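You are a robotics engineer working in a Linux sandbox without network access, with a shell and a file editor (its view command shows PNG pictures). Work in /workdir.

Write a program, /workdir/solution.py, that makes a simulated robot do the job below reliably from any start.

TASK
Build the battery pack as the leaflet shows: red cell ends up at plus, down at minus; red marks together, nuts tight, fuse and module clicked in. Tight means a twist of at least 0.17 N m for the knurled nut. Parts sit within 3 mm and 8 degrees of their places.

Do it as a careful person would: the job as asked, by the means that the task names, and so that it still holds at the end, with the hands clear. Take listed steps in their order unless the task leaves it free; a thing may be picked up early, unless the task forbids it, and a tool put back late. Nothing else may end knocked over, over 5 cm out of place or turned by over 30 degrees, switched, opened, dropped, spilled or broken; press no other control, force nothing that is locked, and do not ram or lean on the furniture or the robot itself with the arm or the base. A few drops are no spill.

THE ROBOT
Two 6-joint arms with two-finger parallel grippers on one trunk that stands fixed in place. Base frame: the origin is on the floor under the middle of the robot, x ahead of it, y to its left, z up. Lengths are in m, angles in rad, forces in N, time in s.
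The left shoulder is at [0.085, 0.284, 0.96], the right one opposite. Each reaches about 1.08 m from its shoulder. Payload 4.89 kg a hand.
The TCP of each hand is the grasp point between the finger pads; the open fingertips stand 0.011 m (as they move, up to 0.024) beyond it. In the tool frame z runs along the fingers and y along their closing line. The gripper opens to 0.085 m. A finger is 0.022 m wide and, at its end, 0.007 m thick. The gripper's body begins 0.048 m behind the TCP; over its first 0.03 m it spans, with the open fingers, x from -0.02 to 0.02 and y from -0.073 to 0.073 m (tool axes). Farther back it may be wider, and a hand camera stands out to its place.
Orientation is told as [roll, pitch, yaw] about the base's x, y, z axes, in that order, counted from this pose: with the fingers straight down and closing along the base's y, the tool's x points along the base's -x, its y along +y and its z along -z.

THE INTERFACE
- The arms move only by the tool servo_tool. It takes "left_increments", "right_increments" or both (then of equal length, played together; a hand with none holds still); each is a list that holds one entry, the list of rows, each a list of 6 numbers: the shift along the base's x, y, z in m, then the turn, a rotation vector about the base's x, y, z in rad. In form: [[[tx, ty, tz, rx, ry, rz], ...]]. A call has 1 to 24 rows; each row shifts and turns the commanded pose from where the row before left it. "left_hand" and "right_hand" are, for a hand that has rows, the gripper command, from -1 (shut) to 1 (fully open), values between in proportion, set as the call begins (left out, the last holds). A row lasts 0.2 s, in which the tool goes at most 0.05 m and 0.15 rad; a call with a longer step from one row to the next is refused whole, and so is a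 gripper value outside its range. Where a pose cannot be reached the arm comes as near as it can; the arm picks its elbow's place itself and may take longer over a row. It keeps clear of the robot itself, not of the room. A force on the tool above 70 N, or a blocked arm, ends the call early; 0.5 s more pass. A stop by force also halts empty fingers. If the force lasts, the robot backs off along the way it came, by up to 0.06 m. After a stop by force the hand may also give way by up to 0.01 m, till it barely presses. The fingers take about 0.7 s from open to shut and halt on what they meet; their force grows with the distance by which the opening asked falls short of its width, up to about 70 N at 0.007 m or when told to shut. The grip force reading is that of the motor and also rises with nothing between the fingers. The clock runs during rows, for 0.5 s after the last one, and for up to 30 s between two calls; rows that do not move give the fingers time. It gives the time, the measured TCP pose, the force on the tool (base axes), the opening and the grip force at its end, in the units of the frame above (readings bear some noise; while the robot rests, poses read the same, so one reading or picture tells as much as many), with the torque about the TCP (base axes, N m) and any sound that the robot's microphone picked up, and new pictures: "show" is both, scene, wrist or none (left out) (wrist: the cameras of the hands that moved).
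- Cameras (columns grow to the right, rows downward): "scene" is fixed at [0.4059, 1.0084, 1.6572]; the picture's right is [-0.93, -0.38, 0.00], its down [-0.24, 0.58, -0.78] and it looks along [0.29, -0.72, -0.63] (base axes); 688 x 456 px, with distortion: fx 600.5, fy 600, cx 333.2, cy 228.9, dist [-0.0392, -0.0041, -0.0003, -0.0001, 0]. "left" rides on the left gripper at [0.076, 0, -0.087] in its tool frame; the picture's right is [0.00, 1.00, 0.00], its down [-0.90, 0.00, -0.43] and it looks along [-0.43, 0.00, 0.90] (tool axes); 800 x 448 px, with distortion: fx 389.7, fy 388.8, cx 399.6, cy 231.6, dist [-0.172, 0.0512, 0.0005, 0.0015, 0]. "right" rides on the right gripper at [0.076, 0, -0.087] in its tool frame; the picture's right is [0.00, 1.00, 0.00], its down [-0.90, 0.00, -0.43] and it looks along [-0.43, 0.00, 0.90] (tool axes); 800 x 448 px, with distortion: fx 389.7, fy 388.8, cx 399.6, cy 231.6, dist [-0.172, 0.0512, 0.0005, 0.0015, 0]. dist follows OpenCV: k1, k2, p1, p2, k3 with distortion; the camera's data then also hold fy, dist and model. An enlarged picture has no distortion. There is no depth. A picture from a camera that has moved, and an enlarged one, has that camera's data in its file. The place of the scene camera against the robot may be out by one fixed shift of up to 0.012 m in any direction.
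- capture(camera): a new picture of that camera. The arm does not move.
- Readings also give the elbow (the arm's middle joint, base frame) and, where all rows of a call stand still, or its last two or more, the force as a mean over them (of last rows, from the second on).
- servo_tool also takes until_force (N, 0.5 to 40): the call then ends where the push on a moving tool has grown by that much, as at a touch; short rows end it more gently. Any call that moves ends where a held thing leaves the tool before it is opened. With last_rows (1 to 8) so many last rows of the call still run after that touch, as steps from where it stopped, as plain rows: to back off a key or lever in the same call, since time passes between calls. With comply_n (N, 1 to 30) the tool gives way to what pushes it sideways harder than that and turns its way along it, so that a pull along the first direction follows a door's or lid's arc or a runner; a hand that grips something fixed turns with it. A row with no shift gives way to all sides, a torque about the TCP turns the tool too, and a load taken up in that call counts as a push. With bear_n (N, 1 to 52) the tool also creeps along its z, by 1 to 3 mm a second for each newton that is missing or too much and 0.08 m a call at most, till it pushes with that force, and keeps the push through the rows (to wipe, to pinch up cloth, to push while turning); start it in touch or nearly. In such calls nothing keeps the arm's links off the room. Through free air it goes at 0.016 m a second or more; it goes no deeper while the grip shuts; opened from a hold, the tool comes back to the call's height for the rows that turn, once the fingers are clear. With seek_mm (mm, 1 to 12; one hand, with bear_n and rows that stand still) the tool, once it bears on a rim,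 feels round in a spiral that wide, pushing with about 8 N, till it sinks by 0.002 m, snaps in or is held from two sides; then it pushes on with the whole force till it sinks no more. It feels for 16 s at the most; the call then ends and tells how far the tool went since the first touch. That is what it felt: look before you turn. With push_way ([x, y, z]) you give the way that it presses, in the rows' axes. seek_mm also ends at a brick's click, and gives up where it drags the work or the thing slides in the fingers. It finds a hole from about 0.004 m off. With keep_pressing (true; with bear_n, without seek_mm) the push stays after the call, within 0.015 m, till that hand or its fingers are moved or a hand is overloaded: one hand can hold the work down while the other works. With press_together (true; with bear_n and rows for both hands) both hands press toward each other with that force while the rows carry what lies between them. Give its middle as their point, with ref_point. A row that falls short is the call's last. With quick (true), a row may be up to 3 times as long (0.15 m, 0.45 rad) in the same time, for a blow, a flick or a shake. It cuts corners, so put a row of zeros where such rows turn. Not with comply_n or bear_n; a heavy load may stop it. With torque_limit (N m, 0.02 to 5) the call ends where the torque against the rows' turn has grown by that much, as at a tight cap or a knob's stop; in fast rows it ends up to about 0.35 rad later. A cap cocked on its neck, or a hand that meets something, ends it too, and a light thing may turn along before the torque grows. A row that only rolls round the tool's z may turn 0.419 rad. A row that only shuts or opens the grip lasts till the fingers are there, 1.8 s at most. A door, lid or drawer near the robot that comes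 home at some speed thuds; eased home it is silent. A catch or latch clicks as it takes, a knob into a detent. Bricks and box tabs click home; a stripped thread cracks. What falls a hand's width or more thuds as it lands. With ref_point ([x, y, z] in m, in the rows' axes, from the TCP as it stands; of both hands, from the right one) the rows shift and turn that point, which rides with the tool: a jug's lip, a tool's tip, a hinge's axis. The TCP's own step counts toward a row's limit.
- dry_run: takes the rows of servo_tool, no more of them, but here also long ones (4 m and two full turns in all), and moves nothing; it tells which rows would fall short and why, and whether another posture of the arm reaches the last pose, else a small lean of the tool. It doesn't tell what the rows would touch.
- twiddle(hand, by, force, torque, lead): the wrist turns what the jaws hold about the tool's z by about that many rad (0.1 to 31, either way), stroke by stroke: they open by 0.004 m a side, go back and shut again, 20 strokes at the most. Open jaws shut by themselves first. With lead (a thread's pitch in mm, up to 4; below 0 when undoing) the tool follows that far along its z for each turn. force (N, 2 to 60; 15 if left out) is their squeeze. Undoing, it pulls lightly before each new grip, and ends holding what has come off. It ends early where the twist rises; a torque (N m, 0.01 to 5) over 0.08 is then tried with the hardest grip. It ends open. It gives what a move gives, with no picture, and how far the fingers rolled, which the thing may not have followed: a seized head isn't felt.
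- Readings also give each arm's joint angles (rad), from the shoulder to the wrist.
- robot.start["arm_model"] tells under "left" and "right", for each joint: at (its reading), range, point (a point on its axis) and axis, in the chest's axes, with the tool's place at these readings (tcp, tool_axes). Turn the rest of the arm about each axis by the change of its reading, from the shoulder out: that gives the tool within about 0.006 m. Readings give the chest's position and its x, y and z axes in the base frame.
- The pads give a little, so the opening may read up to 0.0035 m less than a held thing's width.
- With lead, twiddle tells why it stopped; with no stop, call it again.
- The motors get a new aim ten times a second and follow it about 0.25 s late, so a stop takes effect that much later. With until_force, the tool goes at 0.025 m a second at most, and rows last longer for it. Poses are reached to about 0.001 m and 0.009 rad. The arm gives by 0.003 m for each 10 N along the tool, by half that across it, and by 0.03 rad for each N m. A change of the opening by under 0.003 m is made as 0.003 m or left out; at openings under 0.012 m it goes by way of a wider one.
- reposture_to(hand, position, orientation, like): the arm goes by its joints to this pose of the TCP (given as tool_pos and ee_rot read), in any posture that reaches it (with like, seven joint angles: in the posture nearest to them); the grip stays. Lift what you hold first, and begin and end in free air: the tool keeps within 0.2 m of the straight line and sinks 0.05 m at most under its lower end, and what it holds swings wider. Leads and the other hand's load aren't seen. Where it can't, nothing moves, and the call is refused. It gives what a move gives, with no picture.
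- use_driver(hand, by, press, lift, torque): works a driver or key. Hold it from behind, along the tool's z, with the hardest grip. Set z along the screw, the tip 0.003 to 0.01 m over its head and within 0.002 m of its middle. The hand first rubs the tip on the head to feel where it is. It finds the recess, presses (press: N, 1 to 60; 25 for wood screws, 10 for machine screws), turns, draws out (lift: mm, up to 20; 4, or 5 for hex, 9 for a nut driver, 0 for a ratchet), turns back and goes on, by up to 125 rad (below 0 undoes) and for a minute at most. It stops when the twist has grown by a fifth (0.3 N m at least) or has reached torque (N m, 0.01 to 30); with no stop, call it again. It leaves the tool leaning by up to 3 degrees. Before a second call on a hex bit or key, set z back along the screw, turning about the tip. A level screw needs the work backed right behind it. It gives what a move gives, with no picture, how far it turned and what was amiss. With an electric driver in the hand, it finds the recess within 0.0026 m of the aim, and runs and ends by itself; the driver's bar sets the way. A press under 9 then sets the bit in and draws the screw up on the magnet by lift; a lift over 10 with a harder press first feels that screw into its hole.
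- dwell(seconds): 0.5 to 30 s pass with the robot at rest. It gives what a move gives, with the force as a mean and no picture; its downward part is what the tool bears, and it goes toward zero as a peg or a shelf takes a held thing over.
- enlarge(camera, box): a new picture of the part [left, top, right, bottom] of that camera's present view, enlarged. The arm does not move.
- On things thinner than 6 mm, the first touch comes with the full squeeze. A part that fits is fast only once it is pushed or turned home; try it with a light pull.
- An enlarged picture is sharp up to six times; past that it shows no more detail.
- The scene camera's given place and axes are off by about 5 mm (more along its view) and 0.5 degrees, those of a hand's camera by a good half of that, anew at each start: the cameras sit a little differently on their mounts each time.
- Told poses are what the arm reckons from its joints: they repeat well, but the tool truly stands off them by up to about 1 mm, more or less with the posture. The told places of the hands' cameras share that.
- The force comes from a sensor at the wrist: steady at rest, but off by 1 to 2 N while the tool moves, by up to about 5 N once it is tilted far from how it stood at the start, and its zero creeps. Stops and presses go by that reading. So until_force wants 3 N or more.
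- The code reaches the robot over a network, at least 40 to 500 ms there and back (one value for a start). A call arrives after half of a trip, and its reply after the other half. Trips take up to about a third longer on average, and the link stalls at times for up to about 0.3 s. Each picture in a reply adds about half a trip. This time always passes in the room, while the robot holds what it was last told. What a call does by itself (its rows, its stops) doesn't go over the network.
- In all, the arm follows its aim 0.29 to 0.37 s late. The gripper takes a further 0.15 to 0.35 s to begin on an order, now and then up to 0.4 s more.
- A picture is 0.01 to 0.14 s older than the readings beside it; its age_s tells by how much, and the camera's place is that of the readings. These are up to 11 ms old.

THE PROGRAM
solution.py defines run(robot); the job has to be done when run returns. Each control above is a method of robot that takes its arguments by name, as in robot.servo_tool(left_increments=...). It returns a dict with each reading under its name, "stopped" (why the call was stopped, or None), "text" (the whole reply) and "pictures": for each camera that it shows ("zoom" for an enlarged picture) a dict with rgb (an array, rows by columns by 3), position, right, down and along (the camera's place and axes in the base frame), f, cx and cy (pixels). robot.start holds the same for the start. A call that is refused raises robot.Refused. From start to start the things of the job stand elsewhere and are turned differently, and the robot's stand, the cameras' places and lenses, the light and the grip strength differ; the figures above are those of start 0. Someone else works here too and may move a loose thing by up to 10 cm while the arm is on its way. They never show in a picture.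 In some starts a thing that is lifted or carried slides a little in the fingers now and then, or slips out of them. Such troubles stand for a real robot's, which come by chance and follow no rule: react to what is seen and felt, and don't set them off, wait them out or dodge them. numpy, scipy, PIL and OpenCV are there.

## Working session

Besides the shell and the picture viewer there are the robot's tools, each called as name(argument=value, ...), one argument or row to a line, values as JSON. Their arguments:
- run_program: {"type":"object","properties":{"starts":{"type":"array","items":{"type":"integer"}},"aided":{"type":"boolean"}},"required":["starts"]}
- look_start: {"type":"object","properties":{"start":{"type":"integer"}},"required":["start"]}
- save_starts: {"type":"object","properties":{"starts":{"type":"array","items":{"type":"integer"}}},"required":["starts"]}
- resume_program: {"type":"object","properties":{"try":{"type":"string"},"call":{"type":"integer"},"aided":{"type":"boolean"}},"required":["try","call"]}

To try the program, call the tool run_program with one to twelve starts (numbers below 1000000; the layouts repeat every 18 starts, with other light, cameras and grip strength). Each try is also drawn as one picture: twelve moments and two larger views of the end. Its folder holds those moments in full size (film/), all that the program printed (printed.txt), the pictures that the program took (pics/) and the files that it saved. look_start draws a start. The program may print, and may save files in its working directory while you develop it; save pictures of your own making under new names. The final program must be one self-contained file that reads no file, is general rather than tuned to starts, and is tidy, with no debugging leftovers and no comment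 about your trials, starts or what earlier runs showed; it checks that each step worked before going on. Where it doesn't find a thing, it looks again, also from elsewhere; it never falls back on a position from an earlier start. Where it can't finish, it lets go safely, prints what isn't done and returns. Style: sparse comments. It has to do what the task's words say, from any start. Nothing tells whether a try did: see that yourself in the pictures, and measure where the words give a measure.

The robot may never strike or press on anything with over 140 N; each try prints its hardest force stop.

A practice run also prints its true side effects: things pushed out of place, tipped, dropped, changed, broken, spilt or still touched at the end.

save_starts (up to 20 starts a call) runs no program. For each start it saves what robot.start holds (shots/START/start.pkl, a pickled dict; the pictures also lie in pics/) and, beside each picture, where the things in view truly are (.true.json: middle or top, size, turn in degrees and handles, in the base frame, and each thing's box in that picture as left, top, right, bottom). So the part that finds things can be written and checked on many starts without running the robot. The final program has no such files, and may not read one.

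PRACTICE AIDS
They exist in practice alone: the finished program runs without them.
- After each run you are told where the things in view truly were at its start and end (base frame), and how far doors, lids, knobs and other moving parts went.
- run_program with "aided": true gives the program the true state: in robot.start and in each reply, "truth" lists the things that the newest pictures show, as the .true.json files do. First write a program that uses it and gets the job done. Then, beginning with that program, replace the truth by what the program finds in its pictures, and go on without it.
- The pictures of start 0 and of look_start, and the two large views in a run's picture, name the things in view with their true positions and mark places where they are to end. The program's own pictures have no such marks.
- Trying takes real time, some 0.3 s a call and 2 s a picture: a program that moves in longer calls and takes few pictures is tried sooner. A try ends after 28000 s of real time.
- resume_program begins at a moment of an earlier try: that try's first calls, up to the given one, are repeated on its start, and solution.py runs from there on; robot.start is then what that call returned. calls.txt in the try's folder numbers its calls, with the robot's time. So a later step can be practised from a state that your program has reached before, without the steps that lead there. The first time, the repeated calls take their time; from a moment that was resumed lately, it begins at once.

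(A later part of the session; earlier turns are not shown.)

```bash
cd /workdir && ls && wc -l src/*.py
```

```text
__pycache__
bp.py
build.py
corr1.pkl
data
dev.py
dev.sh
final.py
fits
full.sh
harness.py
kin.py
lab.py
lg.sh
m1.py
m2.py
m3.py
mkdata.py
mont.py
pics
rect.py
runs
sf.py
shots
solution.py
src
src_bak_024
start0
t1.py
t10.py
t11.py
t12.py
t13.py
t14.py
t15.py
t16.py
t17.py
t18.py
t19.py
t2.py
t20.py
t21.py
t22.py
t23.py
t24.py
t25.py
t26.py
t27.py
t28.py
t29.py
t3.py
t30.py
t31.py
t32.py
t33.py
t34.py
t35.py
t36.py
t37.py
t38.py
t39.py
t4.py
t40.py
t41.py
t5.py
t6.py
t7.py
t8.py
t9.py
tsurvey.py
   127 src/10_geometry.py
   163 src/20_parts.py
    90 src/25_holds.py
   176 src/30_vision.py
   333 src/35_find.py
   115 src/38_reach.py
   182 src/40_arm.py
   179 src/45_plan.py
   202 src/50_bench.py
   471 src/60_job.py
  2038 total
```

```bash
cd /workdir && cat src/10_geometry.py src/20_parts.py src/25_holds.py
```

```text
"""Builds the battery pack: cells, sleeves, spacer, guards, contact plate, nuts, fuse and module."""
import copy
import functools
import itertools
from collections import Counter, namedtuple

import cv2
import numpy as np
from scipy import ndimage
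from scipy.spatial import ConvexHull, cKDTree
from scipy.spatial.transform import Rotation

MM = 0.001
X, Y, Z = np.eye(3)
HANDS = ('left', 'right')


# ---------------------------------------------------------------- poses (4 x 4 matrices)

def unit(v):
    return v / np.linalg.norm(v)


def shift(x=0.0, y=0.0, z=0.0):
    T = np.eye(4)
    T[:3, 3] = x, y, z
    return T


def turn(axis, degrees):
    T = np.eye(4)
    T[:3, :3] = Rotation.from_rotvec(np.radians(degrees) * np.asarray(axis, float)).as_matrix()
    return T


def frame(origin, x, z):
    T = np.eye(4)
    T[:3, 2] = unit(z)
    T[:3, 1] = unit(np.cross(z, x))
    T[:3, 0] = np.cross(T[:3, 1], T[:3, 2])
    T[:3, 3] = origin
    return T


def inverse(T):
    out = np.eye(4)
    out[:3, :3] = T[:3, :3].T
    out[:3, 3] = -T[:3, :3].T @ T[:3, 3]
    return out


def apply(T, points):
    return points @ T[:3, :3].T + T[:3, 3]


def nudge(T, step):
    """T shifted by step[:3] and turned about its own origin by step[3:], both in the outer axes."""
    out = T.copy()
    out[:3, :3] = Rotation.from_rotvec(step[3:]).as_matrix() @ T[:3, :3]
    out[:3, 3] += step[:3]
    return out


def between(A, B):
    return np.r_[B[:3, 3] - A[:3, 3], Rotation.from_matrix(B[:3, :3] @ A[:3, :3].T).as_rotvec()]


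def distance(A, B):
    return np.linalg.norm(A[:3, 3] - B[:3, 3])


def angle(a, b):
    return np.degrees(np.arccos(np.clip(unit(a) @ unit(b), -1, 1)))


# ---------------------------------------------------------------- shapes (sizes in mm)

class Piece:
    """A convex solid, or a flat marking that shows from the side it faces. A solid hides nothing within its slack."""

    def __init__(self, points, colour=None, facing=None, slack=0.5):
        self.points = np.asarray(points, float) * MM
        self.colour, self.facing, self.slack, self.planes = colour, facing, slack * MM, None
        self.centre = self.points.mean(0)
        self.radius = np.linalg.norm(self.points - self.centre, axis=1).max()
        if facing is None:
            self.planes = np.unique(ConvexHull(self.points).equations.round(6), axis=0)

    def gap(self, points):
        return (points @ self.planes[:, :3].T + self.planes[:, 3]).max(-1)

    def hides(self, eye, points):
        start = self.planes[:, :3] @ eye + self.planes[:, 3] + self.slack
        end = points @ self.planes[:, :3].T + self.planes[:, 3] + self.slack
        with np.errstate(divide='ignore', invalid='ignore'):
            cut = start / (start - end)
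        enter = np.where((start > 0) & (end <= 0), cut, 0).max(1)
        leave = np.where((start <= 0) & (end > 0), cut, 1).min(1)
        return (enter < leave) & ~((start > 0) & (end > 0)).any(1)


def box(x, y, z, colour=None, bevel=0.0, slack=0.5):
    corners = np.array(list(itertools.product(x, y, z)), float)
    inward = np.sign(corners.mean(0) - corners) * bevel
    return Piece(np.vstack([corners + inward * keep for keep in 1 - np.eye(3)]), colour, slack=slack)


def circle(x, y, radius, z, sides=28):
    a = np.arange(sides) * 2 * np.pi / sides
    return np.c_[x + radius * np.cos(a), y + radius * np.sin(a), np.full(sides, z)]


def rod(x, y, radius, z, colour=None, bevel=0.0, sides=28):
    rings = [(radius - bevel, z[0]), (radius, z[0] + bevel), (radius, z[1] - bevel), (radius - bevel, z[1])]
    return Piece(np.vstack([circle(x, y, r, h, sides) for r, h in dict.fromkeys(rings)]), colour)


def disc(x, y, radius, z, colour, facing=Z):
    return Piece(circle(x, y, radius, z), colour, facing)


def patch(x, y, z, colour):
    return Piece([(a, b, z) for a in x for b in y], colour, Z)


def around(middle, half):
    return middle - half, middle + half


# ---------------------------------------------------------------- the kit (mm; the holder's top middle is the pack's origin)

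MAT, TABLE = -28, -38
BOARD = (-179, 200), (-380, 380)
BENCH = (-195, 215), (-520, 560)
ROWS, COLUMNS, STUDS, SLOTS = (22, -22), (39, 13, -13, -39), (68, -68), (40, -40)
PLUS_COLUMNS = 39, -13


def surface(pieces, spacing=3 * MM):
    points = []
    for piece in pieces:
        if piece.planes is None:
            continue
        low, high = piece.points.min(0), piece.points.max(0)
        grid = np.stack(np.meshgrid(*[np.linspace(a, b, int((b - a) / spacing) + 2) for a, b in zip(low, high)]), -1).reshape(-1, 3)
        gap = piece.gap(grid)
        grid, gap = grid[np.abs(gap) < spacing * 0.6], gap[np.abs(gap) < spacing * 0.6]
        normal = piece.planes[(grid @ piece.planes[:, :3].T + piece.planes[:, 3]).argmax(1), :3]
        points.append(grid - normal * gap[:, None])
    return np.vstack(points)


class Part:
    """pieces: its model. rests: how it may be found lying. settings: how it may be set down.
    probes: (colour, points) to find it by. twins: the turns that leave it the same; lookalikes: those that nearly do."""

    def __init__(self, name, pieces, rests=(), settings=(), probes=(), twins=(np.eye(4),), round_=False, lookalikes=()):
        self.name, self.pieces, self.rests, self.settings = name, pieces, rests, settings
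        self.twins, self.round, self.lookalikes = list(twins), round_, lookalikes
        self.probes = [(colour, np.array(points, float) * MM) for colour, points in probes]
        self.cloud = surface(pieces)
        self.radius = np.linalg.norm(self.cloud, axis=1).max()


def grid_of(x, y, z):
    return list(itertools.product(x, y, z))


def rest(height, tilt=0):
    return shift(z=height * MM) @ turn(Y, tilt)


def bored(radius, half, bore):
    ends = [(half, Z), (-half, -Z)]
    return [rod(0, 0, radius, (-half, half), 'any', 0.65)] + [disc(0, 0, r, z, 'any', way) for z, way in ends for r in (radius - 0.65, bore)]


def holder_pieces():
    pieces = [box((-47, 47), (-82, 82), (MAT, 0)), patch((-47, 47), (-82, 82), 0, 'any'), patch((-38, -22), (61, 79), 0, 'red')]
    pieces += [rod(0, y, 3, (0, 60), sides=12) for y in STUDS]
    pieces += [patch(around(x, 1.75), (-50.2, 50.2), 0, 'dark') for x in SLOTS]
    pieces += [disc(x, y, 12, 0, 'dark') for x in ROWS for y in COLUMNS]
    pieces += [patch((-1.8, 1.8), around(y, 7.6), 0, 'light') for y in COLUMNS]
    return pieces + [patch(x, around(y, 1.8), 0, 'light') for y in PLUS_COLUMNS for x in ((-7.6, -1.8), (1.8, 7.6))]


def fitting_pieces():
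    pieces = [rod(x, y, 15.8, (MAT, MAT + 12), sides=12) for x in (-70, -130) for y in (155, 210, 265, 320)]
    for y in (155, 215, 270, 320):
        pieces += [rod(-5, y, 7.8, (MAT, MAT + 4), sides=12), rod(-5, y, 2.4, (MAT, MAT + 14), sides=6)]
    pieces += [box((-136, -114), around(y, half), (MAT, MAT + 14)) for y, half in ((40, 20), (-40, 22))]
    pieces += [box((-38, 38), around(y, 4.5), (MAT, MAT + 10)) for y in (87, -87)]
    pieces += [box(around(x, 4.5), (-64, 64), (MAT, MAT + 10)) for x in (52, -52)]
    pieces += [box(x, around(y, 2), (MAT, MAT + 8)) for x in ((-35, 45), (-152, -72)) for y in (-205, -255)]
    return pieces + [box((73, 87), around(y + d, 6), (MAT, MAT + 14)) for y in (-165, -295) for d in (-33, 33)]


def plate_pieces():
    pieces = [box((-47, 47), (-82, 82), (0, 5), 'green'), box((-14.2, 14.2), (-38, 38), (5, 20)),
              patch((-14.2, 14.2), (-38, 38), 20, 'any'), box((25, 41), (-75, -57), (5, 12.5), 'yellow', 1.5),
              patch((-40, -24), (59, 77), 5, 'red'), patch((-1.6, 1.6), around(21, 10.15), 20, 'dark'),
              patch((-2.55, 2.55), around(-19, 12.15), 20, 'dark')]
    return pieces + [patch(around(x, 8.1), around(y, 21.1), 5, 'orange') for x in (28, -28) for y in (26, -26)]


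def spacer_pieces():
    pieces = [box((-37.1, 37.1), (-56.1, 56.1), (0, 6.1), 'blue', slack=1.6), box((-6, 6), (-35, 35), (5, 18), None, 1.4),
              patch((-4.6, 4.6), (-33.6, 33.6), 18, 'any')]
    for side in (1, -1):
        pieces += [box((-13.1, 13.1), (side * 56, side * 80.1), (0, 6.1), 'blue'), box((-13, 13), (side * 54, side * 58), (-0.7, 6.8)),
                   rod(0, side * 68, 7.4, (6, 19), 'any', 1), disc(0, side * 68, 3.4, 18.7, 'dark')]
    return pieces + [disc(x, y, 11.25, 4.8, 'any') for x in ROWS for y in COLUMNS]


def guard_pieces():
    """The sheet, and its corners as lines of their own: edge-on, nothing else tells how it is held."""
    corners = [box((-1, 1), around(y, 0.02), around(z, 0.02), 'any') for y in (50, -50) for z in (34.2, -34.2)]
    return [box((-1.5, 1.5), (-50, 50), (-35, 35), 'yellow'), *corners]


def blade(thick, wide):
    return Piece([(x, side * y, z) for x in (-thick, thick) for side in (1, -1) for y, z in ((wide, 0), (wide, -10.5), (wide - 1.5, -12))], 'any')


HALF_TURN = np.eye(4), turn(Z, 180)
ROUND = [turn(Z, a) for a in range(0, 360, 15)]
ROUND_AND_OVER = ROUND + [T @ turn(X, 180) for T in ROUND]

FITTINGS = Part('fittings', fitting_pieces())
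HOLDER = Part('holder', holder_pieces(), [rest(-MAT)], (),
              [('red', grid_of((-34, -26), (65, 75), [0])), ('dark', grid_of((-34, 0, 34), (-75, -58, 56), [0])),
               ('light', grid_of([0], COLUMNS, [0]))])
CELL = Part('cell', [rod(0, 0, 10.85, (25.5, 34), 'red', 0.8), rod(0, 0, 10.7, (-26.4, 25.5), 'green'), rod(0, 0, 10.7, (-34.8, -26.4), 'any', 0.8),
                     rod(0, 0, 4, (34, 35)), disc(0, 0, 4, 35.1, 'light'), disc(0, 0, 7.8, -35.2, 'light', -Z)],
            [rest(35), rest(10.5, 90), rest(35, 180)], [rest(35), rest(10.5, 90), rest(35, 180)],
            [('cell', grid_of([0], [0], (20, 8, -8, -20))), ('red', circle(0, 0, 6.5, 32, 6))], ROUND, True)
SLEEVE = Part('sleeve', bored(7.5, 13, 4.3), [rest(13), rest(7.5, 90)], [rest(13), rest(7.5, 90)], (), ROUND_AND_OVER, True)
NUT = Part('nut', bored(11.5, 6, 4.1), [rest(6), rest(11.5, 90), rest(10, 22), rest(10, 42)], [rest(6), rest(11.5, 90), rest(6, 180)], (), ROUND, True)
SPACER = Part('spacer', spacer_pieces(), [rest(6)], [rest(0)],
              [('blue', grid_of([0], (-76, -50, -25, 0, 25, 50, 76), [6]) + grid_of((-32, 32), (-52, -26, 0, 26, 52), [6])),
               ('not blue', grid_of((-22, 22), (-68, -39, -13, 13, 39, 68), [6]))], HALF_TURN)
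GUARD = Part('guard', guard_pieces(), [rest(38), rest(1.5, 90)], [rest(1.5, 90)],
             [('yellow', grid_of([0], (-45, -15, 15, 45), (-15, 8, 31))),
              ('not yellow', grid_of([0], (-56, 56), (-15, 8, 31)) + grid_of([0], (-30, 0, 30), (-42, 42)))],
             [A @ B for A in HALF_TURN for B in (np.eye(4), turn(X, 180))])
PLATE = Part('plate', plate_pieces(), [rest(7)], [rest(0)],
             [('green', grid_of((-42, -12, 12), (-76, -54), [5]) + grid_of((-12, 12, 42), (54, 76), [5]) + grid_of((-42, 42), (-25, 0, 25), [5])),
              ('orange', grid_of((-30, 30), (-42, -12, 12, 42), [5])), ('red', grid_of((-35, -29), (64, 72), [5]))])
FUSE = Part('fuse', [box((-5, 5), (-14.5, 14.5), (0, 21), 'orange', 1.8), blade(1.5, 10)], [rest(5, 90)], [rest(5, 90)],
            [('orange', grid_of([0], (-11.5, 11.5), (3, 10.5, 18))), ('pale', grid_of([0], (-6, 0, 6), (-5, -9))),
             ('not orange', grid_of([0], (-20, 20), (4, 17)) + grid_of([0], (-9, 9), (-6, 26)))],
            lookalikes=[shift(z=21 * MM) @ turn(X, 180)])
MODULE = Part('module', [box((-6, 6), (-17, 17), (8, 32), 'purple', 1.8), box((-6, 6), (-15, 15), (0, 8), 'any', 1), blade(2, 12)],
              [rest(6, 90)], [rest(6, 90)],
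              [('purple', grid_of([0], (-14, 14), (11, 20, 29))), ('pale', grid_of([0], (-8, 0, 8), (2, -8))),
               ('not purple', grid_of([0], (-23, 23), (12, 28)) + grid_of([0], (-10, 10), (1, 38)))],
              lookalikes=[shift(z=40 * MM) @ turn(X, 180)])


# ---------------------------------------------------------------- the gripper

OPEN = 85


def fingertip(opening):
    return 0.0243 - 0.0572 * (1 - np.sqrt(1 - ((opening / 2 - 0.005) / 0.0572) ** 2))


def gripper_boxes(opening, shut_to=None):
    """Boxes (low and high corners, tool frame) round the hand while its opening goes to shut_to."""
    wide, narrow = opening / MM / 2, (opening if shut_to is None else shut_to) / MM / 2
    tip, back = fingertip(2 * narrow * MM) / MM, fingertip(opening) / MM
    finger = [(11, narrow, wide + 7, back - 38, tip), (8, narrow + 7, wide + 13, back - 38, tip - 5),
              (19.5, narrow, wide + 14, back - 52, tip - 38), (14, narrow + 13, wide + 31, back - 56, tip - 37),
              (19.5, 0.75 * narrow, max(wide + 32, 50), back - 70, tip - 54)]
    boxes = [((-x, min(s * a, s * b), z0), (x, max(s * a, s * b), z1)) for x, a, b, z0, z1 in finger for s in (1, -1)]
    boxes += [((-20, -64 - wide / 4, -100), (20, 64 + wide / 4, -48)), ((-38, -38, -170), (38, 38, -98)),
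              ((-58, -17, -121), (-30, 17, -83)), ((30, -15, -126), (100, 15, -80))]
    return np.array(boxes) * MM


def finger_pieces(opening):
    return [box(*(corners / MM + [[-0.7], [0.7]]).T) for corners in gripper_boxes(opening)[:10]]


def finger_strips(opening):
    """The grey flanks of the fingertips, which face the hand's camera."""
    half, tip = opening / MM / 2, fingertip(opening) / MM
    return [Piece(grid_of([10.8], (side * (half + 1.8), side * (half + 6.95)), (tip - 35.4, tip - 1.3)), 'light', X) for side in (1, -1)]
PLAIN, PLUGS = (SLEEVE, NUT), (FUSE, MODULE)


@functools.cache
def hand_cloud(opening, shut_to):
    boxes = gripper_boxes(opening * MM, shut_to * MM)
    points = [surface([box(*(corners / MM).T)], 4 * MM) for corners in boxes]
    return np.vstack(points).astype(np.float32)


class Hold:
    """A way to hold a part: the tool's pose in its frame, leaning about the closing line."""

    def __init__(self, width, lean, x, z, cost=0.0, over=False, about=np.eye(4), passing=False):
        self.width, self.lean, self.passing = width, lean, passing
        self.cost = cost + (lean / 60) ** 2 * (not passing)
        self.pose = (about @ shift(x * MM, 0, z * MM) @ turn(Y, 180 - lean) @ turn(Z, 180 * over)
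                     @ shift(z=-fingertip(width * MM)))


def leaning_holds(width, leans, low, half=np.inf, cost=0.0, about=np.eye(4)):
    """Holds whose pads reach down to low along the part's axis, and less than half past that axis."""
    holds = []
    for lean in leans:
        sin, cos = np.sin(np.radians(lean)), np.cos(np.radians(lean))
        x = 6 * sin if lean < 40 else min(6 * sin, half - 1.3 - 11 * cos)
        holds += [Hold(width, lean, x, low + 11 * abs(sin), cost, over, about) for over in (False, True)]
    return holds


def side_holds(width, x, heights, cost=1.0, passing=False):
    return [Hold(width, 90, x, z, cost + abs(z) / 50, over, passing=passing) for z in heights for over in (False, True)]


def blade_holds(width, half, middle):
    holds = side_holds(width, half - 1.3, [middle - 3])
    for lean, over in itertools.product((30, 45, 60), (False, True)):
        sin, cos = np.sin(np.radians(lean)), np.cos(np.radians(lean))
        holds.append(Hold(width, lean, half - 1.1 - 11 * cos, middle + (lean - 45) / 5 - 11 * sin, 0, over))
    return holds


def spare_holds(width, depths, middle, offsets, about=np.eye(4), leans=(90, 65, 115, 45, 135)):
    """Shallow, slanting or off-centre holds on a lying part: good enough to get it out of a tight spot."""
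    holds = []
    for lean, (rank, x), offset, over in itertools.product(leans, enumerate(depths), offsets, (False, True)):
        cos = np.cos(np.radians(lean))
        cost = 6 + 3 * rank + abs(offset) / 3 + 2 * abs(cos) - (lean / 60) ** 2
        holds += [Hold(width, lean, x - 11 * abs(cos), middle + offset - 12 * cos, cost, over, about)] if not rank or lean == 90 else []
    return holds


def endways(middle):
    return shift(z=middle * MM) @ turn(X, 90)


def mirrored(hold):
    other = copy.copy(hold)
    other.pose = FLIPPED @ hold.pose
    return other


def either_end(holds):
    return holds + [mirrored(hold) for hold in holds]


ACROSS, FLIPPED = turn(Z, 90), turn(X, 180)
LEANS = 0, 15, 30, 45, 60
HOLDS = {
    CELL: either_end(leaning_holds(21, LEANS, 15, 10.5)) + side_holds(21, 6, [0], passing=True) + side_holds(21, 6, [-23, 23]),
    SLEEVE: leaning_holds(15, LEANS[:2], -2, 7.5) + leaning_holds(15, LEANS[2:], -7, 7.5) + side_holds(15, 5, [0]),
    NUT: either_end(leaning_holds(23, [0], -3.5) + leaning_holds(23, LEANS[1:], -4.8, 11.5)) + side_holds(23, 6, [0]),
    SPACER: leaning_holds(74, LEANS[:3], -3, about=ACROSS) + leaning_holds(12, LEANS[:4], 8, cost=1, about=ACROSS),
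    GUARD: (leaning_holds(3, LEANS[:4], 22, about=ACROSS)
            + [Hold(70, 0, y, 0.5, 1, over, turn(Y, 90) @ ACROSS, True) for y in (-32, 32) for over in (False, True)]),
    PLATE: leaning_holds(28.4, (0, 15, -15, 30, -30, 45, -45), 7, about=ACROSS),
    FUSE: blade_holds(29, 5, 13),
    MODULE: blade_holds(34, 6, 27),
}
SPARE_HOLDS = {
    CELL: spare_holds(21, (7, 3), 0, (0, -15, 15, -30, 30)) + spare_holds(70, (7, 3), 0, [0], endways(0), [90]),
    SLEEVE: (spare_holds(15, (6, 3), 0, (0, 7, 14)) + spare_holds(26, (6, 2), 0, (0, -7, 7), endways(0), [90])
             + [Hold(15, 0, x, z, 6 + abs(x) / 3) for x in (0, -6, 6) for z in (-2, 4)]),
    NUT: (spare_holds(23, (8, 3), 0, (0, -6, 6, -10, 10)) + spare_holds(12, (6, -3), 0, (0, -8, 8), endways(0), [90])
          + either_end([Hold(23, 0, x, z, 6 + abs(x) / 3 + z) for x in (0, -6, 6) for z in (-3.5, 0)])),
    SPACER: [],
    GUARD: spare_holds(70, [0.5], 0, (0, -20, 20, -40, 40), endways(0)),
    PLATE: [],
    FUSE: spare_holds(29, (3.7, 0.2), 10.5, (0, -6, 6, -12, 12)) + spare_holds(33, [3.7], 0, (0, -6, 6, -12, 12), endways(4.5)),
    MODULE: spare_holds(34, (4.7, 0.5), 20, (0, -7, 7, -14, 14)) + spare_holds(44, [4.7], 0, (0, -7, 7, -14, 14), endways(10)),
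}
```

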